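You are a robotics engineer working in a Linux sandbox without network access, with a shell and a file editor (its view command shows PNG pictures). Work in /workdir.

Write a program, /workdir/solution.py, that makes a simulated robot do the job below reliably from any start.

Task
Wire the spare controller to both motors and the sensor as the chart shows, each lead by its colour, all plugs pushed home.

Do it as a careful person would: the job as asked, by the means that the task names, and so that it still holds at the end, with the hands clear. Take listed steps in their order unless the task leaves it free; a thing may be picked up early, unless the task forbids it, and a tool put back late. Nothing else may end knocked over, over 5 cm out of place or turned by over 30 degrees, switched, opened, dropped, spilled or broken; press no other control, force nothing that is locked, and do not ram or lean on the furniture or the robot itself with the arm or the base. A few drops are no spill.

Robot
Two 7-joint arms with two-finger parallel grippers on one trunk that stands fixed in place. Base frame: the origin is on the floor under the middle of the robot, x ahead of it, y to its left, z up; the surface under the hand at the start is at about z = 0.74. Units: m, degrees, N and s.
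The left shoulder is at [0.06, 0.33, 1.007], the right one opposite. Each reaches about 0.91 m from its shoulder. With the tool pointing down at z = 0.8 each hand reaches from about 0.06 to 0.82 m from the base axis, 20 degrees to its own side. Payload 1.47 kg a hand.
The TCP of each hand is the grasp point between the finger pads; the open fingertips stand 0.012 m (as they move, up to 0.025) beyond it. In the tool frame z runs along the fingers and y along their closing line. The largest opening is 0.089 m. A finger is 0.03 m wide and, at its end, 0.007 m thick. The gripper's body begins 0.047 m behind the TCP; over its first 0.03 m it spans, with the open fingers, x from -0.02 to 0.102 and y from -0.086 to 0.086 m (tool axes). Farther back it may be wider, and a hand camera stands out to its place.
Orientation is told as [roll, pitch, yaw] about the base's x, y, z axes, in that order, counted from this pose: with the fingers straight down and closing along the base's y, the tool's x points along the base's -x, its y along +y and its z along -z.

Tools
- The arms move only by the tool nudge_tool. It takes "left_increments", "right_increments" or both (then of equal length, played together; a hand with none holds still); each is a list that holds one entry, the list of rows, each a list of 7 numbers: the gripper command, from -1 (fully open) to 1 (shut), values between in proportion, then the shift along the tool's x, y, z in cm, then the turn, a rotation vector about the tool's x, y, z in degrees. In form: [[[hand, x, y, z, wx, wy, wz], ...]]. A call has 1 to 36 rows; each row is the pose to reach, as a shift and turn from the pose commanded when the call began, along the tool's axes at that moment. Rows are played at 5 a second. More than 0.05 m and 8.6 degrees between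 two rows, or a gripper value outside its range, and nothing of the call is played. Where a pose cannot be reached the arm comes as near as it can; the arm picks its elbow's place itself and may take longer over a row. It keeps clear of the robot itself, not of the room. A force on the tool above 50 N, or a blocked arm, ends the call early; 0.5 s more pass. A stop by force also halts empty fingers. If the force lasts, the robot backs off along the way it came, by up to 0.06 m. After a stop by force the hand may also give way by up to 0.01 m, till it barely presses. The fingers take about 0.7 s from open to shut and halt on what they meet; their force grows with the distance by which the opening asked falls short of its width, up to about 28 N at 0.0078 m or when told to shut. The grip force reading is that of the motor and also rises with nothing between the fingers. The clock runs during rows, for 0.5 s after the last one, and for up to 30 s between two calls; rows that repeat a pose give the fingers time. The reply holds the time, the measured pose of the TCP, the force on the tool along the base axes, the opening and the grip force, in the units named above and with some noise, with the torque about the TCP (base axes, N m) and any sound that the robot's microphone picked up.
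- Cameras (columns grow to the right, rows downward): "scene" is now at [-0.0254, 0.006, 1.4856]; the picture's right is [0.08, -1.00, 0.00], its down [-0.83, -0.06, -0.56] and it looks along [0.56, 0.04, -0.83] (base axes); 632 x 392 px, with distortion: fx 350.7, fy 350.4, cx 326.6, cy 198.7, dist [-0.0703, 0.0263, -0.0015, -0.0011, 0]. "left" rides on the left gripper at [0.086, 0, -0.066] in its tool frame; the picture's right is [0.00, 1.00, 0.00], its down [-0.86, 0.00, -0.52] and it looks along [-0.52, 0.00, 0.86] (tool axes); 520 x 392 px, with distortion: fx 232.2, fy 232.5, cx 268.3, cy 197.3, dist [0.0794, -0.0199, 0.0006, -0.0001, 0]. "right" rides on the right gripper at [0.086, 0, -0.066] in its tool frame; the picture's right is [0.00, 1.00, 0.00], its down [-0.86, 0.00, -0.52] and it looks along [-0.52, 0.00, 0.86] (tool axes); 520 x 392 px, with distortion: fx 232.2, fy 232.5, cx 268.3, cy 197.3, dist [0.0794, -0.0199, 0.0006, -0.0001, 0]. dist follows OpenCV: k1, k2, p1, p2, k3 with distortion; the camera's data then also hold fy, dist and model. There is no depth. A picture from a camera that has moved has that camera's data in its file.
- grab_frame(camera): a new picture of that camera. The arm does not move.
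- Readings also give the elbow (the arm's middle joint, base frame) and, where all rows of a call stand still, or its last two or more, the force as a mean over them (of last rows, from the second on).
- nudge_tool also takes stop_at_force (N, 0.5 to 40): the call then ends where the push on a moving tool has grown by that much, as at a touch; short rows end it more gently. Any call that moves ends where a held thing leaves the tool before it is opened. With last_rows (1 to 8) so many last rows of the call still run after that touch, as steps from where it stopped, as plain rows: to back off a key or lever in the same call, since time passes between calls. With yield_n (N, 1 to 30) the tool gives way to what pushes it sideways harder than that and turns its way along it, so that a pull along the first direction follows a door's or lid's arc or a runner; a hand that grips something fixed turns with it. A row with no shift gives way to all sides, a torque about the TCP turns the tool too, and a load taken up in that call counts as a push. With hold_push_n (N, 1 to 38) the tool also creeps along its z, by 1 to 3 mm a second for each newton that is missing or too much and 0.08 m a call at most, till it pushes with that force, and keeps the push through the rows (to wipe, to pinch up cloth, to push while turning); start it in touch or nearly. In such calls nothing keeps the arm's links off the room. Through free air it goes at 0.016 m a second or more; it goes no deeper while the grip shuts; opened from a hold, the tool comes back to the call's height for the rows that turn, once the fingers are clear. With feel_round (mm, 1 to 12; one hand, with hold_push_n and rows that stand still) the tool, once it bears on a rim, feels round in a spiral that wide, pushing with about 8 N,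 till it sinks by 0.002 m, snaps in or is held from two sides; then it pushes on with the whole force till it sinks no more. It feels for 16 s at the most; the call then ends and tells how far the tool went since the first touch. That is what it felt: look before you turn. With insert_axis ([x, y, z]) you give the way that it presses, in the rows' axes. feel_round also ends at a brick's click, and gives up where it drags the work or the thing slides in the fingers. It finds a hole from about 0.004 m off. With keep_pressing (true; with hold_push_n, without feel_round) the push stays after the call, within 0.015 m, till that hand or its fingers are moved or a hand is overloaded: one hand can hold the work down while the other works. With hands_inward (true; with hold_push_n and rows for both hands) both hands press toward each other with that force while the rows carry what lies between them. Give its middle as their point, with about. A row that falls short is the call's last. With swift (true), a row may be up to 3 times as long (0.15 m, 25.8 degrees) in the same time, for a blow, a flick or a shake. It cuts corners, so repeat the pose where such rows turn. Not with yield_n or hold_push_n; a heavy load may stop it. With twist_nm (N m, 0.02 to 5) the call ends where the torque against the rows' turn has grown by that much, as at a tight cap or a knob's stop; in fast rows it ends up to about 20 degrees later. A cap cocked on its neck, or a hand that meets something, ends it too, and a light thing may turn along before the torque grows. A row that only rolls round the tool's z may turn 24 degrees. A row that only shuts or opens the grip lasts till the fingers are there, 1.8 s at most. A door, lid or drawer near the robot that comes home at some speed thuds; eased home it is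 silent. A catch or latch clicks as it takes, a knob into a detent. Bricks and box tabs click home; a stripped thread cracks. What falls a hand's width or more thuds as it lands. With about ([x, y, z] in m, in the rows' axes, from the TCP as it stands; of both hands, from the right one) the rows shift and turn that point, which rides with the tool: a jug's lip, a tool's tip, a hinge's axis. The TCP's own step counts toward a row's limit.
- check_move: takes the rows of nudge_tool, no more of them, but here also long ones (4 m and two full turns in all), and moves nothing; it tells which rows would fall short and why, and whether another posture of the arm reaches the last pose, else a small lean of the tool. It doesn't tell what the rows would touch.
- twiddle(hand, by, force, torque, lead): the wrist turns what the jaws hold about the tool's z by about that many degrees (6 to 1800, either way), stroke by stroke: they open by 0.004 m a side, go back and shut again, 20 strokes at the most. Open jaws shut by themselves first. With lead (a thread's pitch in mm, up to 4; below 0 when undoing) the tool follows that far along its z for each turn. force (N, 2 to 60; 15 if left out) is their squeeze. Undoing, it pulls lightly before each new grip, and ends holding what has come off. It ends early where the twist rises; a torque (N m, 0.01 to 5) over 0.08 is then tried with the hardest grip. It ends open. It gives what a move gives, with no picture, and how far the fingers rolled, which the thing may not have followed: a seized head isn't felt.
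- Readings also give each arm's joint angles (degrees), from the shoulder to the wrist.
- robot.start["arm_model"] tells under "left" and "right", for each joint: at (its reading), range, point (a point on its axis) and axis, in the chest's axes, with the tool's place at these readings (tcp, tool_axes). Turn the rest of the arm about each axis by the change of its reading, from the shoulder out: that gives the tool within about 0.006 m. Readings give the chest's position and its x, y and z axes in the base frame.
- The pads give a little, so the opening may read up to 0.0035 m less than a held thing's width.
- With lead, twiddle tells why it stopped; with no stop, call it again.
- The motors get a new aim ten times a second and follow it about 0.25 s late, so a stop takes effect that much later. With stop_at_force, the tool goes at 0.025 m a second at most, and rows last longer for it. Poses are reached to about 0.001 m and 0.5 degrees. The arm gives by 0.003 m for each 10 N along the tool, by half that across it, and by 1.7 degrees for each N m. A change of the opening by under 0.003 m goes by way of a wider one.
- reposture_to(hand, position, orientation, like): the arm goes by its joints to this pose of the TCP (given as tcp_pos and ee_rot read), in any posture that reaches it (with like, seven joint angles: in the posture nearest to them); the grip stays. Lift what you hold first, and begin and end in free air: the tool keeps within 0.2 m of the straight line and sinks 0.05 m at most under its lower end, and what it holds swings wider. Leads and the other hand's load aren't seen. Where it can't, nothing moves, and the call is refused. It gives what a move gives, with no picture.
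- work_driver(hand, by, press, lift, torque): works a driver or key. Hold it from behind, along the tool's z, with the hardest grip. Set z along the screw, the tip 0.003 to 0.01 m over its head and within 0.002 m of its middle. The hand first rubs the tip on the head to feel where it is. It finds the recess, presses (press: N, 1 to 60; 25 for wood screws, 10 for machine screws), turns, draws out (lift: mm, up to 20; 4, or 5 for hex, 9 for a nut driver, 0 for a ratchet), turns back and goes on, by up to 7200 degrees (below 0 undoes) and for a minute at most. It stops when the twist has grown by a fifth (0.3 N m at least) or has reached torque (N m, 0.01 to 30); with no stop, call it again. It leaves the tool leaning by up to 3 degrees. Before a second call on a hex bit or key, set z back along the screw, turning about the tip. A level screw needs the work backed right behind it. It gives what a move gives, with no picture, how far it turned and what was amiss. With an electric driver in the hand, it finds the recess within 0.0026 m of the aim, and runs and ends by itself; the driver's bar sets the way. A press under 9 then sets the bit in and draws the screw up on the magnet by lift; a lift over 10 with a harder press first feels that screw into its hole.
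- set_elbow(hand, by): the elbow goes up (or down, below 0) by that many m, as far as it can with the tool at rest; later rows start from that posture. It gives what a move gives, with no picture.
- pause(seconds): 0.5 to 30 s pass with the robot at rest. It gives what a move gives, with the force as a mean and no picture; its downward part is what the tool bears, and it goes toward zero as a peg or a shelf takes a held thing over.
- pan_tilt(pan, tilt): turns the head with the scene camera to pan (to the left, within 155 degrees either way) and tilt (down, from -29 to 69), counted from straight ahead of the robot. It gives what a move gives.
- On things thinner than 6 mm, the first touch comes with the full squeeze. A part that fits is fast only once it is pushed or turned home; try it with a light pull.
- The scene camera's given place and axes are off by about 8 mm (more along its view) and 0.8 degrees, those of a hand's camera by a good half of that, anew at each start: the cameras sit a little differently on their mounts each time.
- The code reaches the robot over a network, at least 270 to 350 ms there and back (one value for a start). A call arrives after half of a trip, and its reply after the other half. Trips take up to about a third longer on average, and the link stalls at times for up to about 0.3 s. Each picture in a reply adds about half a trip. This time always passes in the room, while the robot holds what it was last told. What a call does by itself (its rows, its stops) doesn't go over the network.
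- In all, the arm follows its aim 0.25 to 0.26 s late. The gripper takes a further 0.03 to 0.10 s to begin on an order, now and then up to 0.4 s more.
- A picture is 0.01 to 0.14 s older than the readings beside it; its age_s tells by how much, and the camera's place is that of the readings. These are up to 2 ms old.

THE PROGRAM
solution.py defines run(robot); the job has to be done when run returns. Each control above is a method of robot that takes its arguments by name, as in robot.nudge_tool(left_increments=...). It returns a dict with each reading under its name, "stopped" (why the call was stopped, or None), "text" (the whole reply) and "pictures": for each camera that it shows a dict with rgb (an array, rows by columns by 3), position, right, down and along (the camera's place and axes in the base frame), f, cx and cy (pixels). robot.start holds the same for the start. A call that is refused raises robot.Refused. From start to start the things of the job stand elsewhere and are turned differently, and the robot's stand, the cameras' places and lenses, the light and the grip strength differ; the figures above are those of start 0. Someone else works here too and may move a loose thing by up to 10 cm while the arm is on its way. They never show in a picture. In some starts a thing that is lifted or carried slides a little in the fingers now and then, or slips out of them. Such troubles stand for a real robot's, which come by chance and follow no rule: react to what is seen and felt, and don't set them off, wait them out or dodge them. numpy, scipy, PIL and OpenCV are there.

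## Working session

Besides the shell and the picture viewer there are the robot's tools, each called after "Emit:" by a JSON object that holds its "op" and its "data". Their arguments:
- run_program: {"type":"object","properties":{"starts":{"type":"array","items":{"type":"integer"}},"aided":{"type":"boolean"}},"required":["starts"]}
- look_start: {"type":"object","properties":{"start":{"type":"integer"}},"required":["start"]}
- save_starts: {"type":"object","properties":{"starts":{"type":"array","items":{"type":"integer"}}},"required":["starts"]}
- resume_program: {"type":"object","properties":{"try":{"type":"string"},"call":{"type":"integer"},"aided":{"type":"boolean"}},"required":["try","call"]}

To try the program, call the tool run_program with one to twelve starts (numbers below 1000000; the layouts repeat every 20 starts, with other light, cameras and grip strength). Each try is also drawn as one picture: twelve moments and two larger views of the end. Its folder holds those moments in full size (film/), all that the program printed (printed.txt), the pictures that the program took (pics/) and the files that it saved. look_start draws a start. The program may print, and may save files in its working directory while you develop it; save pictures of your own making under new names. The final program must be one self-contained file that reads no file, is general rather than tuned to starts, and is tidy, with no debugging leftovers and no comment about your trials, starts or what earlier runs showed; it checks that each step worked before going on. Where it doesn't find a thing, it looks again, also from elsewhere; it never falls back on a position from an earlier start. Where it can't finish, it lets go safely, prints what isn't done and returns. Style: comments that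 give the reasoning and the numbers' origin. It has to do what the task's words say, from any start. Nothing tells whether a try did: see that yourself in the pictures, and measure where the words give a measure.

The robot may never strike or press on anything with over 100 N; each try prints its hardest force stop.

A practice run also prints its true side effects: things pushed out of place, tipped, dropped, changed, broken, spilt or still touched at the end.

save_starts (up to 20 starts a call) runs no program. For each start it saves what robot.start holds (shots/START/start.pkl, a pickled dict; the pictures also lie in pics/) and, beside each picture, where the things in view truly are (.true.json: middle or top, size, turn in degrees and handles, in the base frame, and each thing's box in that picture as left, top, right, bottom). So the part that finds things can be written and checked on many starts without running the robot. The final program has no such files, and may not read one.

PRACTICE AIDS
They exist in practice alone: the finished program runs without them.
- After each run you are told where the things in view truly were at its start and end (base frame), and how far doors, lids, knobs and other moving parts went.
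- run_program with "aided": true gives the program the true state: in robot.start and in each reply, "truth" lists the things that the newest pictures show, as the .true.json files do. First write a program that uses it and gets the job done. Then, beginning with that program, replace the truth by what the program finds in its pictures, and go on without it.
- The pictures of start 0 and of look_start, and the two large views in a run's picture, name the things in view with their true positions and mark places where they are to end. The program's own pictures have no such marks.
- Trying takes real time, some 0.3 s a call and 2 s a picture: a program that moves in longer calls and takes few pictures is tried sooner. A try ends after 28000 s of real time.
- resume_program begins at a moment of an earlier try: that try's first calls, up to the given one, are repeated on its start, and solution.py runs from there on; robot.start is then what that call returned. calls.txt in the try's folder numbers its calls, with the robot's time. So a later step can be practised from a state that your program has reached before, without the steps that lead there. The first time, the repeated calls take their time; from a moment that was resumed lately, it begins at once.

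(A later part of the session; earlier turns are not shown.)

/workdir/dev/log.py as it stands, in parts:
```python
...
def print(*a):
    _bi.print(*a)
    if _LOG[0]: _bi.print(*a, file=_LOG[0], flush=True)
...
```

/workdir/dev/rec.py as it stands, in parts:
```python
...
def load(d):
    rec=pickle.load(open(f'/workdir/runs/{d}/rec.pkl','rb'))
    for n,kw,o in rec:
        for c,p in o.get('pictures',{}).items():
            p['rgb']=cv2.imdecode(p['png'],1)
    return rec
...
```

```bash
cd /workdir; cat src/d_rig.py src/e_plan.py
```

```text
# ------------------------------------------------------------------------ the robot

OPENING = 0.024  # 5 mm of air a side, and room beside a plug in the next port
# A plug in the hand: the body stands 7 mm out of the fingers, so that they stay off the
# box, and the fingertips end 1.5 mm above the table.
GRIP = Pose((FINGER_HALF_WIDTH + 0.007 - BODY_HALF[0], 0, BODY_HALF[2] - 0.0015 - FINGER_TIP))
ROW_TURN, MOST_ROWS = 8.0, 36  # within nudge_tool's limits
FAST, CARRY, SLOW = 0.04, 0.02, 0.008  # per row


class Load:
    """A plug in the fingers: grip is its pose in the hand, first_grip that when taken."""

    def __init__(self, plug, grip):
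        x, _, z, _, pitch, _ = grip.numbers()  # closing centres it and squares it up
        self.plug, self.marks = plug, None
        self.grip = self.first_grip = Pose.of(x, 0, z, 0, pitch)


class Hand:
    def __init__(self, side):
        self.side, self.sign = side, SIDES[side]
        self.opening = OPENING  # as commanded
        self.mount = Pose()  # the camera's true pose in its told one
        self.camera = None  # its told pose in the hand
        self.load = None  # the plug that it holds


class Rig:
    """The two arms and their cameras, in the board's frame once that is known."""

    def __init__(self, robot):
        self.robot, self.reply, self.frame = robot, robot.start, Pose()
        self.hands = self.left, self.right = Hand("left"), Hand("right")

    def other(self, hand):
        return self.right if hand is self.left else self.left

    def reading(self, hand, name):
        return self.reply[f"{hand.side}_{name}"]

    def pose(self, hand):
        in_base = Pose.of(*self.reading(hand, "tcp_pos"), *self.reading(hand, "ee_rot")[::-1])
        return self.frame.inverse() @ in_base

    def force(self, hand):
        force = self.reply.get(f"{hand.side}_mean force", self.reading(hand, "force"))
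        return np.array(force) @ self.frame.rot

    def picture(self, camera):
        return self.robot.grab_frame(camera=camera)["pictures"][camera]

    def look(self, hand):
        view = View(self.picture(hand.side), self.frame, hand.mount)
        pose = self.pose(hand)
        hand.camera = hand.camera or (self.frame @ pose).inverse() @ view.told
        inner = self.reading(hand, "grip_width") / 2
        finger = np.concatenate([  # its tip, its thicker shank, its knuckle
            lattice((-0.016, 0.016), (inner, inner + thickness), z).reshape(-1, 3)
            for thickness, z in ((0.008, -0.026), (0.013, -0.012), (0.026, 0.04))])
        for mirror in ((1, 1, 1), (1, -1, 1)):
            view.hide(pose(finger * mirror))
        return view

    def play(self, paths, **options):
        """One call: for each hand its rows, as poses counted from where it stands."""
        for hand, path in paths.items():
            grip = 1 - 2 * hand.opening / FULL_OPENING
            options[f"{hand.side}_increments"] = [[
                np.r_[grip, 100 * row.p * HAND_TO_TOOL, row.turn * HAND_TO_TOOL].tolist()
                for row in path]]
        self.reply = self.robot.nudge_tool(**options)
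        return self.reply["stopped"]

    def move(self, routes, step=FAST, **options):
        """Take each hand through its poses, in step with the other; tells why it stopped."""
        def numbers(hand, pose):
            values = pose.numbers()  # each wrist has its long way round to its own side
            values[3] = (values[3] - 80 * hand.sign + 180) % 360 - 180 + 80 * hand.sign
            return values

        corners = np.array([[numbers(hand, pose) for pose in [self.pose(hand), *route]]
                            for hand, route in routes.items()]).swapaxes(0, 1)
        rows = []
        for a, b in zip(corners, corners[1:]):
            shift, turn = (np.linalg.norm(part, axis=1).max() for part in np.hsplit(b - a, 2))
            count = int(max(shift / step, 1.2 * turn / ROW_TURN)) + 1
            rows += [a + (b - a) * (i + 1) / count for i in range(count)]
        rows.append(rows[-1])  # time to come to rest
        origin = corners[0]
        while rows:
            # A rotation vector cannot tell more than half a turn.
            batch = list(itertools.takewhile(lambda row: abs(row - origin)[:, 3].max() < 150,
                                             rows[:MOST_ROWS]))
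            stopped = self.play({hand: [Pose.of(*origin[i]).inverse() @ Pose.of(*row[i])
                                        for row in batch]
                                 for i, hand in enumerate(routes)}, **options)
            if stopped:
                return stopped
            origin, rows = batch[-1], rows[len(batch):]
        return None

    def miss(self, hand, goal):
        """How far a hand is off, counting a degree as a millimetre."""
        off = goal.inverse() @ self.pose(hand)
        return max(np.linalg.norm(off.p), 0.001 * np.linalg.norm(off.turn))

    def roughly(self, routes, step=FAST):
        """Move through free air, as near to the poses as the arms can."""
        stopped = self.move(routes, step)
        if stopped:
            raise Mishap(stopped)

    def go(self, routes, step=FAST, within=0.006):
        """Move through free air, and correct till every hand is that near its last pose."""
        for _ in range(4):
            self.roughly(routes, step)
            routes = {hand: route[-1:] for hand, route in routes.items()
                      if self.miss(hand, route[-1]) > within}
            if not routes:
                return
        for hand, (goal,) in routes.items():
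            if self.miss(hand, goal) > within + 0.002:
                raise Mishap(f"the {hand.side} hand does not reach its place")

    def set_fingers(self, hands, opening):
        for hand in hands:
            hand.opening = opening
        return self.play({hand: [Pose()] * 3 for hand in hands})


# ------------------------------------------------------------------------- planning

GRIPPER_SOLIDS = np.array([  # fingertips, shanks, knuckles, body, camera; at OPENING
    [[-0.015, -0.019, -0.025], [0.015, 0.019, -0.012]],
    [[-0.016, -0.032, -0.012], [0.016, 0.032, 0.015]],
    [[-0.020, -0.050, 0.015], [0.020, 0.050, 0.047]],
    [[-0.038, -0.063, 0.065], [0.038, 0.063, 0.200]],
    [[-0.102, -0.045, 0.047], [0.020, 0.045, 0.120]]])
GRIPPER_POINTS = np.concatenate([lattice(*np.linspace(low, high, 4).T).reshape(-1, 3)
                                 for low, high in GRIPPER_SOLIDS])
# Where the open fingertips come down beside a plug, in the plug's frame.
FINGER_PRINTS = lattice(np.linspace(-FINGER_HALF_WIDTH, FINGER_HALF_WIDTH, 11) - GRIP.p[0],
                        np.outer((-1, 1), np.linspace(0.011, 0.019, 5)).ravel(), 0).reshape(-1, 3)
PLUG_SOLID = np.array([[[BOOT_END, -BODY_HALF[1], -BODY_HALF[2]], [PIN_TIP, *BODY_HALF[1:]]]])
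LOOK = Pose.of(0.02, 0, 0.075, 0, 15)  # from a grasp, to see the plug from nearly above
BACK_ROW = (-0.17, -0.185, -0.2)  # x of plugs laid aside: behind the wired leads' loops


def clearance(points, solids):
    """The least distance from any of the points to any of the boxes."""
    points = points[:, None]
    outside = np.maximum(np.maximum(solids[:, 0] - points, points - solids[:, 1]), 0)
    return np.linalg.norm(outside, axis=-1).min()


def hands_clearance(one, other):
    between = one.inverse() @ other
    return min(clearance(frame(GRIPPER_POINTS), GRIPPER_SOLIDS)
               for frame in (between, between.inverse()))


def grasp_pose(plug_pose, tip_height=0.0015):
    """Where a hand takes a plug.  A roll is left out: the closing fingers right it."""
    x, y, z, yaw, pitch, _ = plug_pose.numbers()
    grasp = Pose.of(x, y, z, yaw, np.clip(pitch, -20, 20)) @ GRIP.inverse()
    return grasp.shifted(z=max(0, tip_height - grasp(GRIPPER_POINTS)[:, 2].min()))


def loop_between(one, other):
    """Where the cable comes to lie behind two plugs: a cubic arc of the cable's length."""
    t = np.linspace(0, 1, 60)[:, None]
    for handle in np.arange(0.0, 0.2, 0.004):
        a, b = one([(BOOT_END, 0, 0), (BOOT_END - handle, 0, 0)])
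        d, c = other([(BOOT_END, 0, 0), (BOOT_END - handle, 0, 0)])
        arc = (1 - t) ** 3 * a + 3 * (1 - t) ** 2 * t * b + 3 * (1 - t) * t ** 2 * c + t ** 3 * d
        if np.linalg.norm(np.diff(arc, axis=0), axis=1).sum() > CABLE_LENGTH:
            break
    return arc


def has_slack(one, other):
    """Whether the cable joins two plugs with 3.5 cm to spare for a bend at either end."""
    bend = (BOOT_END - 0.035, 0, 0)
    return np.linalg.norm(one(bend) - other(bend)) < CABLE_LENGTH - 2 * 0.035


def plan_distance(points, others):
    """The least distance between two sets of points, seen from above."""
    return min((cdist(points[:, :2], np.atleast_2d(other)[:, :2]).min() for other in others),
               default=np.inf)


def in_the_way(lead, leads, sockets):
    """The wholly loose leads to be laid aside before this one is wired, lowest first.

    They are those on top of it, those with a plug where its loop will fall, and
    whatever lies on these in turn, which may be the lead itself.
    """
    loop = loop_between(*map(seat, sockets))[:, :2].astype(np.float32)
    movable = [other for other in leads if len(other.loose) == 2]
    blocking = [other for other in movable if other is not lead and (other.lies_on(lead) or any(
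        cv2.pointPolygonTest(loop, plug.pose.p[:2], True) > -0.02 for plug in other.loose))]
    for lower in blocking:
        blocking += [other for other in movable if other not in blocking and other.lies_on(lower)]
    return blocking


def crowding(poses, lead, leads, wanted=None):
    """How bad it is to lay plugs of a lead down at these poses; 1 weighs as a metre's carry.

    Plugs must be easy to pick up again, and the loop must not bury a plug or the
    wanted lead.  Crossing another cable only settles which lead is lifted first.
    """
    def nearness(points, others, enough):
        return max(0.0, 1 - plan_distance(points, others) / enough)

    others = [other for other in leads if other is not lead]
    plugs = [plug.pose(((BOOT_END, 0, 0), (0, 0, 0), (PIN_TIP, 0, 0)))
             for other in others for plug in other.plugs]
    prints = np.concatenate([pose(np.r_[FINGER_PRINTS, PLUG_SOLID[0]]) for pose in poses])
    cost = 8 * nearness(prints, plugs, 0.025) + 4 * nearness(prints, [o.cable for o in others], 0.014)
    if len(poses) == 2:
        loop = loop_between(*poses)
        cost += 2 * nearness(loop, plugs, 0.025)
        cost += sum((4 if other is wanted else 1) * nearness(loop, [other.cable], 0.02)
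                    for other in others if other.loose)
    return cost
```

```bash
cd /workdir; cat src/f_job.py | head -330
```

```text
# -------------------------------------------------------------------------- the job

CARRY_Z, FREE_Z = 0.07, 0.11  # of a carried plug; of an empty hand on its way
# With the last joint at its other end, reaching inward swings the elbow into the trunk.
POSTURE = [0, -30, -15, 130, -8, 80, -140]


class Job(Rig):
    def __init__(self, robot):
        super().__init__(robot)
        self.wiring, self.leads, self.views = None, [], []
        self.calibrated, self.failed_picks, self.laid_aside = False, [], 0

    # ---- looking

    def head_views(self):
        """Pictures from the head: as it stands, then turned to one side and the other."""
        yield self.picture("scene")
        for pan, tilt in ((0, 52), (-20, 55), (20, 55), (0, 42), (0, 65)):
            self.reply = self.robot.pan_tilt(pan=pan, tilt=tilt)
            yield self.picture("scene")

    def unfold(self):
        """Draw the hands out of the head's line of sight, each wrist ready to reach inward."""
        self.frame = Pose()
        sides = {hand: Pose((0.33, 0.42 * hand.sign, TABLE_Z + 0.3)) for hand in self.hands}
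        self.roughly({hand: [self.pose(hand).shifted(z=side.p[2] - self.pose(hand).p[2]), side]
                      for hand, side in sides.items()})
        for hand, side in sides.items():
            if self.reading(hand, "joint angles")[-1] > 0:
                self.reply = self.robot.reposture_to(hand=hand.side, position=side.p.tolist(),
                                                     orientation=[0, 0, 50 * hand.sign], like=POSTURE)

    def study(self):
        """Find the board and read the chart."""
        guesses = guess_grid(np.arange(0.3, 0.8, 0.015), np.arange(-0.4, 0.4, 0.015), TABLE_Z,
                             np.arange(-40, 41, 8))
        board = None
        for picture in self.head_views():
            board = board or find_board(View(picture), guesses, 0.015)
            self.wiring = board and read_chart(View(picture, board))
            if self.wiring:
                self.frame = board
                return
        raise Mishap("the chart cannot be read" if board else "the board is not to be seen")

    def close_in(self):
        """The head may be 5 cm off: find the board from the hands before they come near it."""
        near = np.arange(-0.08, 0.081, 0.008)
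        for x in (-0.03, -0.07, 0.01):
            self.roughly({hand: [Pose.of(x, 0.09 * hand.sign - 0.03, 0.23, 0, -15)]
                          for hand in self.hands})
            boards = [find_board(self.look(hand), guess_grid(near, near, 0, (-4, 0, 4)), 0.008)
                      for hand in self.hands]
            if all(boards) and np.linalg.norm(boards[0].p - boards[1].p) < 0.04:
                self.frame = self.frame @ Pose.of(*np.mean([board.numbers() for board in boards], 0))
                return
        raise Mishap("the hands do not see the board")

    def calibrate(self):
        """Fix the board and both cameras' mounts from the sockets, seen from five sides."""
        stands = ((-0.075, 0.15, 0, -12, 0), (-0.06, 0.09, 25, -15, -12), (-0.04, 0.085, 0, -30, 0),
                  (-0.06, 0.09, -25, -15, 12), (-0.05, 0.08, 0, 0, 0))
        sightings = []
        for x, z, *turn in stands:
            self.roughly({hand: [Pose.of(x, 0.115 * hand.sign - 0.02, z, *turn)]
                          for hand in self.hands})
            for hand in self.hands:
                view = self.look(hand)
                known = any(side == hand.side for side, *_ in sightings)
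                seen = find_sockets(view, 0.008 if known else 0.028)
                log("sockets", hand.side, list(seen))
                if seen:
                    sightings.append((hand.side, view, [socket_point(name) for name in seen],
                                      list(seen.values())))
            if sightings:
                self.frame, mounts, miss = adjust(
                    sightings, self.frame, {hand.side: hand.mount for hand in self.hands})
                log("adjust", self.frame.numbers()[:4], mounts["left"].numbers(), mounts["right"].numbers(), miss)
                for hand in self.hands:
                    hand.mount = mounts[hand.side]
        sides = [side for side, *_ in sightings]
        if min(sides.count(side) for side in SIDES) < 3 or miss > 0.6:
            raise Mishap("the sockets do not show well enough")
        self.calibrated = True

    def survey(self):
        """See all three leads from above with both hands; from elsewhere if need be."""
        self.views = []
        for x, y in ((0, 0), (-0.03, -0.14), (0.03, 0.12)):
            # Pitched 20 degrees, a camera has the whole strip of table beside its fingers.
            self.roughly({hand: [Pose.of(x - 0.045, y + 0.1 * hand.sign - 0.04, 0.22, 0, 20)]
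                          for hand in self.hands})
            self.views += [self.look(hand) for hand in self.hands]
            found = [find_plugs(self.views, colour, self.wiring[colour]) for colour in COLOURS]
            if all(len(plugs) == 2 for plugs in found):
                self.leads = [Lead(plugs, min(self.views, key=lambda view: np.linalg.norm(
                    2 * view.pose.p - plugs[0].boot - plugs[1].boot))) for plugs in found]
                return
        raise Mishap("not all plugs are to be seen")

    def on_table(self, pose):
        """Whether the last survey showed wood all round this place."""
        around = np.arange(-0.03, 0.031, 0.005)
        points = pose.p * (1, 1, 0) + lattice(around, around, 0)
        return np.max([view.sample(view.wood * view.unhidden, points) for view in self.views], 0).mean() > 0.7

    # ---- moving about

    def reaches(self, hand, pose):
        """By check_move, a hand that points down gets 0.68 m from its shoulder, and turns
        from the arm's line by 35 degrees inward and by over 250 outward."""
        in_base = self.frame @ pose
        x, y = in_base.p[:2] - (SHOULDER_X, SHOULDER_Y * hand.sign)
        outward = hand.sign * (in_base.yaw - np.degrees(np.arctan2(y, x)))
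        return 0.17 < np.hypot(x, y) < 0.68 and (outward + 35) % 360 < 35 + 250

    def rise(self, hands):
        """Lift empty hands clear of all plugs and cables, and a little away from the boxes."""
        low = {hand: self.pose(hand) for hand in hands if self.pose(hand).p[2] < FREE_Z - 0.01}
        if low:
            self.roughly({hand: [pose.shifted(x=-0.006, z=FREE_Z - pose.p[2])]
                          for hand, pose in low.items()}, CARRY)

    def step_aside(self, idle, goal):
        """Take an empty hand well away from where the other one is going."""
        self.rise([idle])
        aside = max(idle.sign * self.pose(idle).p[1], idle.sign * goal.p[1] + 0.27,
                    idle.sign * self.pose(self.other(idle)).p[1] + 0.2)
        self.roughly({idle: [Pose((-0.1, idle.sign * aside, 0.2))]})

    def travel(self, hand, goal):
        """Take an empty hand to goal, over everything on the table."""
        if not self.other(hand).load:
            self.step_aside(self.other(hand), goal)
        self.rise([hand])
        self.go({hand: [goal.shifted(z=max(0, FREE_Z - goal.p[2])), goal]})

    def make_room(self, holder, grasp):
        """Shift the hand with a plug as little as will let the other hand make this grasp.

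        Tells whether it moved, for then the cable may have moved the other plug.
        """
        here = self.pose(holder)
        level = Pose.of(yaw=here.yaw)

        def fits(pose, margin):
            apart = pose.p - grasp.p
            # Midway to where the hands stand side by side, they must be clear as well.
            midway = Pose.of(*(apart + (0, 0.163 * holder.sign, 0)) / 2, pose.yaw / 2)
            return (holder.sign * apart[1] > 0.1 and np.linalg.norm(apart) < CABLE_LENGTH - 0.03
                    and self.reaches(holder, pose)
                    and hands_clearance(pose, grasp) > margin
                    and hands_clearance(pose, grasp @ LOOK) > margin
                    and hands_clearance(midway, Pose.of(yaw=grasp.yaw / 2)) > 0.015
                    and clearance(pose(GRIPPER_POINTS), BOARD_SOLIDS) > 0.01
                    and clearance((pose @ GRIP)(PLUG_SOLID[0]), BOARD_SOLIDS) > 0.004)

        if fits(here, 0.018):
            return False
        steps = np.arange(-0.3, 0.301, 0.01)
        for shift in sorted(lattice(steps, steps, 0).reshape(-1, 3), key=np.linalg.norm):
            if fits(level.shifted(*(here.p + shift)), 0.032):
                self.go({holder: [level.shifted(*(here.p + shift))]}, SLOW)
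                return True
        raise Mishap("there is no room for both hands")

    # ---- handling a plug

    def can_take(self, hand, plug):
        """Whether the hand gets to this plug untouched, and has not failed on it twice."""
        grasp = grasp_pose(plug.pose)
        prints = plug.pose(FINGER_PRINTS)
        others = [other for lead in self.leads for other in lead.plugs if other is not plug]
        failures = sum(failed is hand and np.linalg.norm(place - plug.pose.p) < 0.01
                       for failed, place in self.failed_picks)
        return (failures < 3 and self.reaches(hand, grasp)
                and clearance(grasp(GRIPPER_POINTS), BOARD_SOLIDS) > 0.002
                and all(clearance(other.pose.inverse()(prints), PLUG_SOLID) > 0 for other in others))

    def relocate(self, view, plug, within):
        """Find a loose plug again, at most that far from where it was."""
        guesses = [guess for _, guess in plug_candidates(view, plug.colour)
                   if np.linalg.norm((guess.p - plug.pose.p)[:2]) < within]
        fits = [fit_plug([view], plug.colour, pin_forward([view], plug.colour, guess), (0.01, 0.01, 0.001, 30, 2, 2)) for guess in guesses]
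        pose, overlap = max(fits, key=lambda fit: fit[1], default=(None, 0))
        log("again", pose and pose.numbers(), overlap)
        if overlap < 0.55:
            raise Mishap(f"the {plug.colour} plug is no longer where it was")
        plug.pose = pin_forward([view], plug.colour, Pose.of(*pose.p[:2], BODY_HALF[2], pose.yaw))

    def approach(self, hand, plug):
        """Bring the open fingers over a plug; gives the picture taken from above it."""
        other = self.other(hand)
        if other.load:
            self.make_room(other, grasp_pose(plug.pose))
        for _ in range(5):
            self.travel(hand, grasp_pose(plug.pose) @ LOOK)
            above = self.look(hand)
            if not plug.socket:
                self.relocate(above, plug, 0.08 if other.load else 0.015)
            if other.load and self.make_room(other, grasp_pose(plug.pose)):
                continue
            if not self.can_take(hand, plug):
                break
            self.go({hand: [grasp_pose(plug.pose).shifted(z=0.024)]}, CARRY, within=0.0015)
            pose, overlap = fit_plug([above, self.look(hand)], plug.colour, plug.pose,
                                     (0.01, 0.01, 0.004, 30, 10, 10))
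            x, y, z, yaw, pitch, _ = pose.numbers()
            log("near", (self.frame @ pose @ Pose((0.001, 0, 0))).numbers(), overlap)
            if overlap > 0.6:
                # The two pictures give height to 1.5 mm and pitch to 4 degrees: flat is likelier.
                flat = z < BODY_HALF[2] + 0.002 and abs(pitch) < 6
                plug.pose = Pose.of(x, y, BODY_HALF[2], yaw) if flat else Pose.of(x, y, z, yaw, pitch)
                if plug.socket:
                    plug.pose = seat(plug.socket, -BODY_HALF[0] - x)
                return above
        raise Mishap(f"the {hand.side} hand cannot get at the {plug.colour} plug")

    def pick(self, hand, plug):
        self.failed_picks.append((hand, plug.pose.p))  # till it has worked
        above = self.approach(hand, plug)
        # With a cable under a finger, grip the plug higher than the cable is thick.
        prints = plug.pose(FINGER_PRINTS) * (1, 1, 0) + (0, 0, CABLE_RADIUS)
        cable_beside = np.sum(above.sample(sum(above.part.values()), prints) > 0.5) > 2
        grasp = grasp_pose(plug.pose, 0.0015 + 2 * CABLE_RADIUS * cable_beside)
        log("beside", cable_beside)
        if self.miss(hand, grasp.shifted(z=self.pose(hand).p[2] - grasp.p[2])) > 0.002:
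            self.go({hand: [grasp.shifted(z=0.02)]}, SLOW, within=0.0015)
        if self.move({hand: [grasp]}, 0.004, stop_at_force=4):
            if self.pose(hand).p[2] > grasp.p[2] + 0.0035:
                raise Mishap(f"the fingers meet something at the {plug.colour} plug")
            self.play({hand: [Pose((0, 0, 0.0015))] * 2})
        self.set_fingers([hand], 0)
        hand.load = Load(plug, self.pose(hand).inverse() @ plug.pose)
        if abs(self.reading(hand, "grip_width") - 2 * BODY_HALF[1]) > 0.0018:
            raise Mishap(f"the fingers did not close on the {plug.colour} plug alone")
        self.check_grip(hand)
        self.failed_picks.pop()
        if not plug.socket:
            self.go({hand: [self.pose(hand).shifted(z=0.03)]}, SLOW)

    def check_grip(self, hand):
        load, view = hand.load, self.look(hand)
        view.pose = hand.camera @ hand.mount
        seen = held_marks(view, load.plug.colour, load.first_grip)
        log("marks", hand.side, seen, load.first_grip.numbers())
        if seen is None:
            raise Mishap(f"the {load.plug.colour} plug does not show in the fingers")
        if load.marks is None:
            load.marks = seen[0]
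        load.grip = Pose((load.first_grip.p[0], seen[1], load.first_grip.p[2]), load.first_grip.rot)

    def carry(self, places, run_up):
        """Carry the held plugs to these poses, ending forward and down so that the loop trails."""
        routes = {}
        for hand, place in places.items():
            here, goal = self.pose(hand), place @ hand.load.grip.inverse()
            if not self.other(hand).load:
                self.step_aside(self.other(hand), goal)
            backed = here.shifted(x=min(0, -0.05 - here.p[0]))  # the pin out of any socket
            routes[hand] = [backed, *(pose.shifted(z=CARRY_Z - GRIP.p[2] - pose.p[2])
                                      for pose in (backed, goal.shifted(x=-run_up))), goal]
        self.go(routes, CARRY)

    def lay_down(self, rows, wanted=None):
        places = self.free_places(rows, wanted)
        self.carry({hand: place.shifted(z=0.008) for hand, place in places.items()}, 0.04)
        self.move({hand: [place @ hand.load.grip.inverse()] for hand, place in places.items()},
                  0.002, stop_at_force=3)
        self.release(list(places))

    def release(self, hands):
        for hand in hands:
            hand.load = None
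        self.set_fingers(hands, OPENING)
        self.rise(hands)

    def plug_in(self, hand, socket):
        load = hand.load
        self.check_grip(hand)
        self.go({hand: [seat(socket, 0.014) @ load.grip.inverse()]}, SLOW, within=0.001)
        axis = (load.grip.rot[:, 0] * HAND_TO_TOOL).tolist()
        self.play({hand: [Pose()] * 10}, hold_push_n=15, feel_round=4, insert_axis=axis)
        gap = seat(socket).p[0] - (self.pose(hand) @ load.grip).p[0]
        log("gap", socket, gap, (self.pose(hand) @ load.grip).p - seat(socket).p)
        if gap > 0.003:
            raise Mishap(f"the {load.plug.colour} plug does not go into {socket}")
        self.play({hand: [Pose()] * 5}, yield_n=1)
        self.play({hand: [Pose((-0.0003 * (i + 1), 0, 0)) for i in range(14)]}, stop_at_force=3)
        self.play({hand: [Pose((0.001 * (i + 1), 0, 0)) for i in range(12)]}, stop_at_force=12)
        self.check_grip(hand)
        load.plug.socket, load.plug.pose = socket, seat(socket)
        self.release([hand])

    # ---- handling a lead

    @property
    def loaded(self):
        return [hand for hand in self.hands if hand.load]

    def take(self, lead):
        """Take a plug in each hand, or else one plug in whichever hand gets at it."""
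        pairs = list(zip(self.hands, lead.plugs))
        if len(lead.loose) == 2 and all(self.can_take(*pair) for pair in pairs):
            # The hand that reaches across goes first, and then makes room toward its own side.
            middle = self.frame((lead.plugs[0].pose.p + lead.plugs[1].pose.p) / 2)
            for hand, plug in pairs if middle[1] < 0 else pairs[::-1]:
                self.pick(hand, plug)
            return
        options = [(hand, plug) for hand in self.hands for plug in lead.loose if self.can_take(hand, plug)]
        if not options:
            raise Mishap(f"no hand gets at a {lead.colour} plug")
        self.pick(*max(options, key=lambda option: (bool(self.socket_for(option[0], lead)),
                                                    option[0].sign * self.frame(option[1].pose.p)[1])))

    def socket_for(self, hand, lead):
        """An empty socket of this lead that the hand reaches, its own side's first."""
        filled = [plug.socket for plug in lead.plugs]
        return next((name for name in self.wiring[lead.colour][::hand.sign]
                     if name not in filled and self.reaches(hand, seat(name, 0.01))), None)

    def free_places(self, rows, wanted):
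        """The best poses on the table, at one of these x, for the plugs in the hands."""
        hands = self.loaded
        lead = self.leads[COLOURS.index(hands[0].load.plug.colour)]
        origin = np.mean([self.pose(hand).p for hand in hands], 0)
        options = []
        for x, y, span in itertools.product(rows, np.arange(-0.35, 0.25, 0.01),
                                            (0.17, 0.2) if len(hands) == 2 else (0,)):
```

```bash
cd /workdir; cat src/f_job.py | tail -n +331; cat src/z_run.py; cat dev/mk.sh dev/log.py dev/wrap.py dev/sum.sh dev/show.sh dev/pv.py dev/rec.py dev/ed.py
```

```text
            places = {hand: Pose((x, y + hand.sign * span / 2, BODY_HALF[2])) for hand in hands}
            if all(self.reaches(hand, place) and self.reaches(hand, place.shifted(x=-0.05))
                   and all(has_slack(place, plug.pose) for plug in lead.plugs if plug.socket)
                   and self.on_table(place) for hand, place in places.items()):
                cost = crowding(list(places.values()), lead, self.leads, wanted)
                options.append((cost + np.hypot(x - origin[0], y - origin[1]) + span, places))
        if not options:
            raise Mishap("there is no free place on the table")
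        log("place", min(option[0] for option in options))
        return min(options, key=lambda option: option[0])[1]

    def wire(self, lead):
        self.take(lead)
        sockets = {hand: self.socket_for(hand, lead) for hand in self.loaded}
        if None in sockets.values():
            raise Mishap(f"the {lead.colour} plug has to change hands")
        self.carry({hand: seat(socket, 0.022) for hand, socket in sockets.items()}, 0.04)
        for hand, socket in sockets.items():
            self.plug_in(hand, socket)

    def let_go(self):
        """Lay down whatever is still held, and lift the hands."""
        done = [hand for hand in self.loaded if self.reading(hand, "grip_width") < 0.001
                or self.pose(hand).p[2] < FINGER_TIP + 0.012]
        if done:
            self.release(done)
        if self.loaded:
            self.lay_down(np.arange(-0.05, -0.19, -0.02))
        self.rise(self.hands)

    def advance(self):
        """Take the next step that the survey calls for; False if there is none."""
        waiting = {lead: in_the_way(lead, self.leads, self.wiring[lead.colour])
                   for lead in self.leads if lead.loose}
        log("STATE", {lead.colour: [other.colour for other in waiting[lead]] for lead in waiting})
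        if not waiting:
            return False
        lead = min(waiting, key=lambda lead: (len(waiting[lead]), len(lead.loose)))
        if waiting[lead] and self.laid_aside < 6:
            self.take(min(waiting[lead], key=lambda lower: sum(
                other.lies_on(lower) for other in waiting if other is not lower)))
            self.lay_down(BACK_ROW, lead)
            self.laid_aside += 1
        else:
            self.wire(lead)
        return True


def run(robot):
    job = Job(robot)
    for _ in range(12):
        try:
            if not job.calibrated:
                job.unfold()
                job.study()
                job.close_in()
                job.calibrate()
            job.let_go()
            job.survey()
            if not job.advance():
                print("All six plugs are home, as the chart shows.")
                return
        except (Mishap, robot.Refused) as mishap:
            print(f"Looking again: {mishap}.")
#!/bin/bash
# usage: mk.sh [main file]
cd /workdir
cat src/a_head.py dev/log.py src/[b-f]_*.py > dev/core.py
cat dev/core.py ${1:-src/z_run.py} dev/wrap.py > solution.py
python3 -c "import ast;ast.parse(open('solution.py').read())"
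import builtins as _bi
_LOG = [None]
def print(*a):
    _bi.print(*a)
    if _LOG[0]: _bi.print(*a, file=_LOG[0], flush=True)
def _say(*a):
    _bi.print(*a, file=_LOG[0], flush=True)
def log(*a):
    with np.printoptions(precision=4,suppress=True,linewidth=200):
        _say('#',*[f'{x:.4g}' if isinstance(x,(float,np.floating)) else x for x in a])




# ---- development wrapper
import pickle as _pk, time as _tm, traceback as _tb
_run = run
class _Rec:
    def __init__(s, r):
        s.r = r; s.Refused = r.Refused; s.start = r.start; s.calls = [('start', {}, r.start)]; s.tr = None
    def __getattr__(s, n):
        f = getattr(s.r, n)
        def g(**kw):
            o = f(**kw); s.calls.append((n, kw, o))
            line = f'{len(s.calls)-1} {n[:5]} ' + ' '.join(f'{k}={v}' for k, v in kw.items() if 'incre' not in k)
            if 'time_s' in o:
                line += f" t={o['time_s']}"
                for h in ('left', 'right'):
                    if h + '_increments' in kw:
                        line += f" {h[0].upper()}{o[h+'_tcp_pos']}{o[h+'_ee_rot']}F{o.get(h+'_mean force', o[h+'_force'])}w{o[h+'_grip_width']}".replace(', ', ' ')
                line += ' ' + '|'.join(l for l in o['text'].split('\n') if not l.startswith(('left_', 'right_', 'chest', 'head p', 'time', 'left joints', 'right joints', 'stops so')))
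            if 'truth' in o:
                tr = [f"{t['name'][0]}{t['centre']}/{t['yaw']+90:.0f}/{t['tilt']}".replace(', ', ' ') for t in o['truth'] if 'plug' in t['name']]
                new = [t for t in tr if t not in (s.tr or [])]; s.tr = tr
                if new: line += ' T:' + ' '.join(new)
            _say(line)
            return o
        return g
def run(robot):
    r = _Rec(robot); t = _tm.time(); _LOG[0] = open('log.txt', 'w')
    try:
        _run(r)
    except Exception:
        print('CRASH', _tb.format_exc())
    finally:
        out = []
        for n, kw, o in r.calls:
            o = dict(o); o['pictures'] = {c: {k: v for k, v in p.items() if k != 'rgb'} | {'png': cv2.imencode('.png', p['rgb'])[1]} for c, p in o.get('pictures', {}).items()}
            out.append((n, kw, o))
        _pk.dump(out, open('rec.pkl', 'wb'))
        print('real time %.0f' % (_tm.time() - t))
#!/bin/bash
# usage: sum.sh run-number
for d in /workdir/runs/$1_*; do echo "== $(basename $d)"; grep -hE 'STATE|Looking|CRASH|Error|All six|Not done|out of reach|thud|pop' $d/log.txt | sed -E "s/'//g; s/(yellow|red|blue)/\U\1/g; s/YELLOW/Y/g; s/RED/R/g; s/BLUE/B/g; s/^([0-9]+) nudge.* ((left|right) hand out of reach)/\1 \2/; s/approached as far as the arm can//" | cut -c1-${2:-200}; done
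#!/bin/bash
# usage: show.sh run from to
awk -v a=$2 -v b=$3 '/^[0-9]+ /{n=$1} n>=a && n<=b' /workdir/runs/$1/log.txt | grep -v '^#   ' | grep -vE '^[0-9]+ grab_ camera=[a-z]+$' | sed -E 's/insert_axis=\[[^]]*\]//; s/; the commanded pose[^T]*//; s/hold_push_n=/hp/; s/feel_round=/fr/; s/stop_at_force=/sf/; s/tool went since the first touch//; s/it sank and bears again, or is held from two sides/SANK/; s/the force on the tool changed by as much as was asked/FORCE/; s/nudge //; s/np.float64//g; s/array//g; s/0\.0([ \]])/0\1/g; s/([0-9]\.[0-9]{4})[0-9]+/\1/g; s/  +/ /g' | cut -c1-${4:-250}
# usage: pv.py cols scale run:call ...   (call<0: from the end of pictures)
import sys; sys.path.insert(0,'/workdir/dev')
from rec import *; from mont import mont
C={}; ims=[]; lab=[]
for a in sys.argv[3:]:
    d,cs=a.split(':')
    if d not in C: C[d]=pics(load(d))
    for c in cs.split(','):
        c=int(c); p=C[d][c] if c<0 else min(C[d],key=lambda p:abs(p[0]-c)); ims.append(p[2]['rgb']); lab.append(f'{d[9:]}:{p[0]}{p[1][0]}')
mont(ims,int(sys.argv[1]),'/tmp/m.png',float(sys.argv[2]),labels=lab)
import pickle,cv2,numpy as np
def load(d):
    rec=pickle.load(open(f'/workdir/runs/{d}/rec.pkl','rb'))
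    for n,kw,o in rec:
        for c,p in o.get('pictures',{}).items():
            p['rgb']=cv2.imdecode(p['png'],1)
    return rec
def pics(rec,cams=('left','right')):
    out=[];last=rec[0][2]
    for i,(n,kw,o) in enumerate(rec):
        if 'time_s' in o: last=o
        if n=='grab_frame' and kw['camera'] in cams: out.append((i,kw['camera'],o['pictures'][kw['camera']],last))
    return out

import re
class Fake:
    def __init__(s): s.start=None
    def grab_frame(s,camera): return {'pictures':{camera:s.p}}
def views(d,core):
    """calibrated views of a run: {call: (view, hand pose, reply, side)}, rig"""
    rec=load(d); import os; f=f'/workdir/runs/{d}/log.txt'; t=open(f if os.path.exists(f) else f.replace('log.','printed.')).read()
    l=[x for x in t.split('\n') if x.startswith('# adjust')][-1]
    a=[np.array(x.split(),float) for x in re.findall(r'\[([^\]]*)\]',l)]
    f=Fake(); rig=core.Job(f); rig.frame=core.Pose.of(*a[0]); rig.left.mount=core.Pose.of(*a[1]); rig.right.mount=core.Pose.of(*a[2])
    out={}
    for i,c,p,o in pics(rec):
        f.p=p; rig.reply=o; h=getattr(rig,c); v=rig.look(h); v.hand=rig.pose(h); v.reply=o; v.side=c; v.truth=rec[i][2].get('truth'); v.h=h
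        out[i]=v
    return out,rig,t
def tplugs(v,rig,core):
    return [(t['name'].split()[0],rig.frame.inverse()@core.Pose.of(*t['centre'],t['yaw']+90,90-t['tilt'])@core.Pose((-0.001,0,0))) for t in v.truth if 'plug' in t['name']]
def sub(f,a,b):
    f='/workdir/'+f; s=open(f).read(); assert s.count(a)>=1,(f,a); open(f,'w').write(s.replace(a,b))
def between(f,a,b,new):
    f='/workdir/'+f; s=open(f).read(); i=s.index(a); j=s.index(b,i+1) if b else len(s); open(f,'w').write(s[:i]+new+s[j:])
```

```bash
cd /workdir; bash dev/sum.sh 010 160
```

```text
== 010_start22
# STATE {R: [B], Y: [R, B], B: [Y]}
# STATE {R: [], Y: [R], B: [Y]}
52 right hand out of reach, : row 6 (row 6: joint 1 at its end (1 is at the shoulder); short by 0.011 m and 0.0 degrees)
53 right hand out of reach, : row 1 (row 1: joint 1 at its end (1 is at the shoulder); short by 0.022 m and 1.0 degrees)
54 right hand out of reach, : row 1 (row 1: joint 1 at its end (1 is at the shoulder); short by 0.022 m and 1.0 degrees)
55 right hand out of reach, : row 1 (row 1: joint 1 at its end (1 is at the shoulder); short by 0.02 m and 1.0 degrees)
Looking again: the right hand does not reach its place.
# STATE {R: [], Y: [R], B: [Y]}
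60 right hand out of reach, : row 6 (row 6: joint 1 at its end (1 is at the shoulder); short by 0.005 m and 0.0 degrees)
61 right hand out of reach, : row 1 (row 1: joint 1 at its end (1 is at the shoulder); short by 0.022 m and 1.0 degrees)
62 right hand out of reach, : row 1 (row 1: joint 1 at its end (1 is at the shoulder); short by 0.022 m and 1.0 degrees)
63 right hand out of reach, : row 1 (row 1: joint 1 at its end (1 is at the shoulder); short by 0.022 m and 1.0 degrees)
Looking again: the right hand does not reach its place.
# STATE {R: [], Y: [R], B: [Y]}
68 right hand out of reach, : row 7 (row 7: joint 1 at its end (1 is at the shoulder); short by 0.038 m and 2.0 degrees)
69 right hand out of reach, : row 1 (row 1: joint 1 at its end (1 is at the shoulder); short by 0.02 m and 1.0 degrees)
70 right hand out of reach, : row 1 (row 1: joint 1 at its end (1 is at the shoulder); short by 0.02 m and 1.0 degrees)
71 right hand out of reach, : row 1 (row 1: joint 1 at its end (1 is at the shoulder); short by 0.02 m and 1.0 degrees)
Looking again: the right hand does not reach its place.
# STATE {R: [], Y: [R], B: [Y]}
# STATE {R: [], Y: [], B: [Y]}
# STATE {Y: [], B: [Y]}
# STATE {B: []}
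# STATE {}
All six plugs are home, as the chart shows.
== 010_start23
# STATE {R: [Y, B], Y: [R, B], B: [Y]}
# STATE {R: [B], Y: [R, B], B: []}
# STATE {R: [], Y: [R]}
95 right hand out of reach, : row 7 (row 7: joint 1 at its end (1 is at the shoulder); short by 0.022 m and 2.0 degrees)
96 right hand out of reach, : row 1 (row 1: joint 1 at its end (1 is at the shoulder); short by 0.024 m and 2.0 degrees)
97 right hand out of reach, : row 1 (row 1: joint 1 at its end (1 is at the shoulder); short by 0.024 m and 2.0 degrees)
98 right hand out of reach, : row 1 (row 1: joint 1 at its end (1 is at the shoulder); short by 0.022 m and 2.0 degrees)
Looking again: the right hand does not reach its place.
# STATE {R: [], Y: [R]}
103 right hand out of reach, : row 7 (row 7: joint 1 at its end (1 is at the shoulder); short by 0.022 m and 2.0 degrees)
104 right hand out of reach, : row 1 (row 1: joint 1 at its end (1 is at the shoulder); short by 0.025 m and 2.0 degrees)
105 right hand out of reach, : row 1 (row 1: joint 1 at its end (1 is at the shoulder); short by 0.025 m and 2.0 degrees)
106 right hand out of reach, : row 1 (row 1: joint 1 at its end (1 is at the shoulder); short by 0.025 m and 2.0 degrees)
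Looking again: the right hand does not reach its place.
# STATE {R: [], Y: [R]}
111 right hand out of reach, : row 7 (row 7: joint 1 at its end (1 is at the shoulder); short by 0.021 m and 2.0 degrees)
112 right hand out of reach, : row 1 (row 1: joint 1 at its end (1 is at the shoulder); short by 0.025 m and 2.0 degrees)
113 right hand out of reach, : row 1 (row 1: joint 1 at its end (1 is at the shoulder); short by 0.025 m and 2.0 degrees)
114 right hand out of reach, : row 1 (row 1: joint 1 at its end (1 is at the shoulder); short by 0.024 m and 2.0 degrees)
Looking again: the right hand does not reach its place.
# STATE {R: [], Y: [R]}
# STATE {R: [], Y: []}
Looking again: the fingers meet something at the R plug.
# STATE {R: [], Y: []}
Looking again: the fingers meet something at the R plug.
# STATE {R: [], Y: []}
Looking again: the left hand cannot get at the R plug.
# STATE {R: [], Y: []}
Looking again: no hand gets at a R plug.
# STATE {R: [], Y: []}
Looking again: no hand gets at a R plug.
# STATE {R: [], Y: []}
Looking again: no hand gets at a R plug.
== 010_start26
# STATE {R: [Y, B], Y: [R, B], B: [Y]}
# STATE {R: [B], Y: [R, B], B: []}
# STATE {R: [], Y: [R]}
91 right hand out of reach, : row 7 (row 7: joint 1 at its end (1 is at the shoulder); short by 0.015 m and 2.0 degrees)
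92 right hand out of reach, : row 1 (row 1: joint 1 at its end (1 is at the shoulder); short by 0.018 m and 1.0 degrees)
93 right hand out of reach, : row 1 (row 1: joint 1 at its end (1 is at the shoulder); short by 0.018 m and 1.0 degrees)
94 right hand out of reach, : row 1 (row 1: joint 1 at its end (1 is at the shoulder); short by 0.016 m and 1.0 degrees)
Looking again: the right hand does not reach its place.
# STATE {R: [], Y: [R]}
99 right hand out of reach, : row 7 (row 7: joint 1 at its end (1 is at the shoulder); short by 0.015 m and 2.0 degrees)
100 right hand out of reach, : row 1 (row 1: joint 1 at its end (1 is at the shoulder); short by 0.019 m and 1.0 degrees)
101 right hand out of reach, : row 1 (row 1: joint 1 at its end (1 is at the shoulder); short by 0.018 m and 2.0 degrees)
102 right hand out of reach, : row 1 (row 1: joint 1 at its end (1 is at the shoulder); short by 0.017 m and 2.0 degrees)
Looking again: the right hand does not reach its place.
# STATE {R: [], Y: [R]}
107 right hand out of reach, : row 7 (row 7: joint 1 at its end (1 is at the shoulder); short by 0.015 m and 2.0 degrees)
108 right hand out of reach, : row 1 (row 1: joint 1 at its end (1 is at the shoulder); short by 0.019 m and 2.0 degrees)
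109 right hand out of reach, : row 1 (row 1: joint 1 at its end (1 is at the shoulder); short by 0.018 m and 2.0 degrees)
110 right hand out of reach, : row 1 (row 1: joint 1 at its end (1 is at the shoulder); short by 0.018 m and 2.0 degrees)
Looking again: the right hand does not reach its place.
# STATE {R: [], Y: [R]}
# STATE {R: [], Y: []}
Looking again: no hand gets at a R plug.
# STATE {R: [], Y: []}
Looking again: no hand gets at a R plug.
# STATE {R: [], Y: []}
Looking again: no hand gets at a R plug.
# STATE {R: [], Y: []}
Looking again: no hand gets at a R plug.
# STATE {R: [], Y: []}
Looking again: no hand gets at a R plug.
# STATE {R: [], Y: []}
Looking again: no hand gets at a R plug.
== 010_start27
# STATE {R: [B], Y: [R, B], B: [Y]}
# STATE {R: [], Y: [R], B: [Y]}
# STATE {Y: [], B: [Y]}
# STATE {B: []}
# STATE {}
All six plugs are home, as the chart shows.
== 010_start28
# STATE {R: [B], Y: [R, B], B: [Y]}
# STATE {R: [], Y: [R], B: [Y]}
# STATE {Y: [], B: [Y]}
127 right hand out of reach, : row 1 (row 1: joint 1 at its end (1 is at the shoulder); short by 0.0 m and 0.0 degrees)
# STATE {B: []}
# STATE {}
All six plugs are home, as the chart shows.
== 010_start29
# STATE {R: [B, R], Y: [B, R], B: [R, Y]}
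# STATE {R: [B], Y: [B], B: [Y]}
# STATE {R: [], Y: [B], B: [Y, B]}
# STATE {Y: [B], B: [Y, B]}
# STATE {Y: [], B: [Y]}
# STATE {B: []}
222 right hand out of reach, : row 1 (row 1: joint 7 at its end (1 is at the shoulder); short by 0.0 m and 0.0 degrees)
# STATE {}
All six plugs are home, as the chart shows.
== 010_start30
# STATE {R: [B], Y: [R, B], B: [Y]}
# STATE {R: [], Y: [R], B: [Y]}
# STATE {Y: [], B: [Y]}
# STATE {B: []}
# STATE {}
All six plugs are home, as the chart shows.
== 010_start31
# STATE {R: [Y, B, R], Y: [R, B], B: [R, Y]}
# STATE {R: [Y, B, R], Y: [R, B], B: [R, Y]}
# STATE {R: [Y, B], Y: [B], B: [Y]}
# STATE {R: [Y], Y: [], B: [Y]}
# STATE {R: [], B: []}
# STATE {B: []}
# STATE {}
All six plugs are home, as the chart shows.
== 010_start32
# STATE {R: [Y, B], Y: [R, B, Y], B: [Y]}
# STATE {R: [B], Y: [R, B], B: []}
# STATE {R: [], Y: [R]}
# STATE {Y: []}
# STATE {}
All six plugs are home, as the chart shows.
== 010_start33
# STATE {R: [Y, B, R], Y: [R, B, Y], B: [R, Y]}
# STATE {R: [B, R], Y: [R, B], B: [R]}
# STATE {R: [B], Y: [B], B: []}
# STATE {R: [], Y: []}
# STATE {Y: []}
# STATE {}
All six plugs are home, as the chart shows.
== 010_start34
# STATE {R: [Y, B], Y: [R, B], B: [Y]}
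# STATE {R: [B], Y: [R, B], B: []}
# STATE {R: [], Y: [R]}
94 right hand out of reach, : row 7 (row 7: joint 1 at its end (1 is at the shoulder); short by 0.025 m and 3.0 degrees)
95 right hand out of reach, : row 1 (row 1: joint 1 at its end (1 is at the shoulder); short by 0.029 m and 3.0 degrees)
96 right hand out of reach, : row 1 (row 1: joint 1 at its end (1 is at the shoulder); short by 0.027 m and 3.0 degrees)
97 right hand out of reach, : row 1 (row 1: joint 1 at its end (1 is at the shoulder); short by 0.027 m and 4.0 degrees)
Looking again: the right hand does not reach its place.
# STATE {R: [], Y: [R]}
102 right hand out of reach, : row 7 (row 7: joint 1 at its end (1 is at the shoulder); short by 0.024 m and 3.0 degrees)
103 right hand out of reach, : row 1 (row 1: joint 1 at its end (1 is at the shoulder); short by 0.028 m and 3.0 degrees)
104 right hand out of reach, : row 1 (row 1: joint 1 at its end (1 is at the shoulder); short by 0.028 m and 3.0 degrees)
105 right hand out of reach, : row 1 (row 1: joint 1 at its end (1 is at the shoulder); short by 0.028 m and 3.0 degrees)
Looking again: the right hand does not reach its place.
# STATE {R: [], Y: [R]}
110 right hand out of reach, : row 7 (row 7: joint 1 at its end (1 is at the shoulder); short by 0.022 m and 3.0 degrees)
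111 right hand out of reach, : row 1 (row 1: joint 1 at its end (1 is at the shoulder); short by 0.027 m and 3.0 degrees)
112 right hand out of reach, : row 1 (row 1: joint 1 at its end (1 is at the shoulder); short by 0.027 m and 3.0 degrees)
113 right hand out of reach, : row 1 (row 1: joint 1 at its end (1 is at the shoulder); short by 0.026 m and 3.0 degrees)
Looking again: the right hand does not reach its place.
# STATE {R: [], Y: [R]}
# STATE {R: [], Y: []}
Looking again: the fingers meet something at the R plug.
# STATE {R: [], Y: []}
Looking again: the fingers meet something at the R plug.
# STATE {R: [], Y: []}
Looking again: the left hand cannot get at the R plug.
# STATE {R: [], Y: []}
Looking again: no hand gets at a R plug.
# STATE {R: [], Y: []}
Looking again: no hand gets at a R plug.
# STATE {R: [], Y: []}
Looking again: no hand gets at a R plug.
== 010_start35
# STATE {R: [B, Y], Y: [R, B, Y], B: [Y]}
# STATE {R: [B], Y: [R, B], B: []}
# STATE {R: [], Y: [R]}
93 right hand out of reach, : row 7 (row 7: joint 1 at its end (1 is at the shoulder); short by 0.012 m and 0.0 degrees)
94 right hand out of reach, : row 1 (row 1: joint 1 at its end (1 is at the shoulder); short by 0.009 m and 0.0 degrees)
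95 right hand out of reach, : row 1 (row 1: joint 1 at its end (1 is at the shoulder); short by 0.01 m and 0.0 degrees)
96 right hand out of reach, : row 1 (row 1: joint 1 at its end (1 is at the shoulder); short by 0.009 m and 0.0 degrees)
Looking again: the right hand does not reach its place.
# STATE {R: [], Y: [R]}
101 right hand out of reach, : row 7 (row 7: joint 1 at its end (1 is at the shoulder); short by 0.016 m and 0.0 degrees)
102 right hand out of reach, : row 1 (row 1: joint 1 at its end (1 is at the shoulder); short by 0.021 m and 1.0 degrees)
103 right hand out of reach, : row 1 (row 1: joint 1 at its end (1 is at the shoulder); short by 0.011 m and 0.0 degrees)
104 right hand out of reach, : row 1 (row 1: joint 1 at its end (1 is at the shoulder); short by 0.011 m and 0.0 degrees)
Looking again: the right hand does not reach its place.
# STATE {R: [], Y: [R]}
109 right hand out of reach, : row 7 (row 7: joint 1 at its end (1 is at the shoulder); short by 0.016 m and 0.0 degrees)
110 right hand out of reach, : row 1 (row 1: joint 1 at its end (1 is at the shoulder); short by 0.011 m and 0.0 degrees)
111 right hand out of reach, : row 1 (row 1: joint 1 at its end (1 is at the shoulder); short by 0.012 m and 1.0 degrees)
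112 right hand out of reach, : row 1 (row 1: joint 1 at its end (1 is at the shoulder); short by 0.01 m and 1.0 degrees)
Looking again: the right hand does not reach its place.
# STATE {R: [], Y: [R]}
# STATE {R: [], Y: []}
Looking again: the R plug does not go into CATCH.
# STATE {R: [], Y: []}
# STATE {Y: []}
# STATE {}
All six plugs are home, as the chart shows.
```

```bash
cd /workdir; python3 - <<'E'
import pickle
s=pickle.load(open('shots/0/start.pkl','rb'))
print(s.keys())
import json
print(json.dumps(s['arm_model'],default=lambda a:a.tolist())[:3000])
E
ls runs runs/010_start22 | head -60
```

```text
dict_keys(['stopped', 'text', 'time_s', 'left_tcp_pos', 'left_ee_rot', 'left_force', 'left_torque', 'left_grip_width', 'left_gripper_force', 'left_joint angles', 'left_elbow', 'right_tcp_pos', 'right_ee_rot', 'right_force', 'right_torque', 'right_grip_width', 'right_gripper_force', 'right_joint angles', 'right_elbow', 'chest position', 'chest axes', 'head pan, tilt', 'pictures', 'arm_model'])
{"left": {"at": [41.92, -7.83, -12.71, 114.84, -1.8, 72.8, -150.13], "range": [[-175.0, 175.0], [-116.0, 118.0], [-175.0, 175.0], [-3.0, 181.0], [-175.0, 175.0], [-95.0, 178.0], [-175.0, 175.0]], "point": [[0.06, 0.33, 0.0], [0.06, 0.33, 0.0], [0.0303, 0.3567, 0.2903], [0.0758, 0.3314, 0.2972], [0.3806, 0.1592, 0.27], [0.3806, 0.1592, 0.27], [0.4466, 0.1214, 0.173]], "axis": [[0.0, 0.0, -1.0], [0.668, 0.7441, 0.0], [0.1013, -0.091, -0.9907], [0.4894, 0.8715, -0.03], [-0.8286, 0.4754, 0.2957], [0.4977, 0.8673, 0.0001], [0.0, -0.0001, 1.0]], "slides": [false, false, false, false, false, false, false], "tcp": [0.4466, 0.1214, 0.0232], "tool_axes": [[-1.0, -0.0003, 0.0], [-0.0003, 1.0, 0.0001], [0.0, 0.0001, -1.0]]}, "right": {"at": [80.44, -31.88, -46.74, 120.37, -22.83, 83.25, -138.79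], "range": [[-175.0, 175.0], [-116.0, 118.0], [-175.0, 175.0], [-3.0, 181.0], [-175.0, 175.0], [-95.0, 178.0], [-175.0, 175.0]], "point": [[0.06, -0.33, 0.0], [0.06, -0.33, 0.0], [0.0343, -0.4826, 0.2488], [0.0771, -0.4588, 0.2678], [0.3591, -0.2519, 0.2987], [0.3591, -0.2519, 0.2987], [0.4164, -0.2019, 0.2017]], "axis": [[0.0, 0.0, 1.0], [-0.9861, 0.1661, 0.0], [-0.0877, -0.5209, 0.8491], [-0.5731, 0.7236, 0.3847], [0.7473, 0.6541, -0.117], [-0.6587, 0.7524, -0.0008], [0.0008, -0.0003, -1.0]], "slides": [false, false, false, false, false, false, false], "tcp": [0.4165, -0.2019, 0.0519], "tool_axes": [[-1.0, 0.0001, -0.0008], [0.0001, 1.0, -0.0003], [0.0008, -0.0003, -1.0]]}}
runs:
002_start1
003_start0
004_start0
005_start0
006_start0
006_start13
006_start4
006_start9
007_start0
007_start13
007_start9
008_start20
009_start21
009_start24
009_start25
009_start29
009_start33
009_start36
010_start22
010_start23
010_start26
010_start27
010_start28
010_start29
010_start30
010_start31
010_start32
010_start33
010_start34
010_start35

runs/010_start22:
calls.txt
film
film.png
log.txt
pics
printed.txt
rec.pkl
solution.py
```

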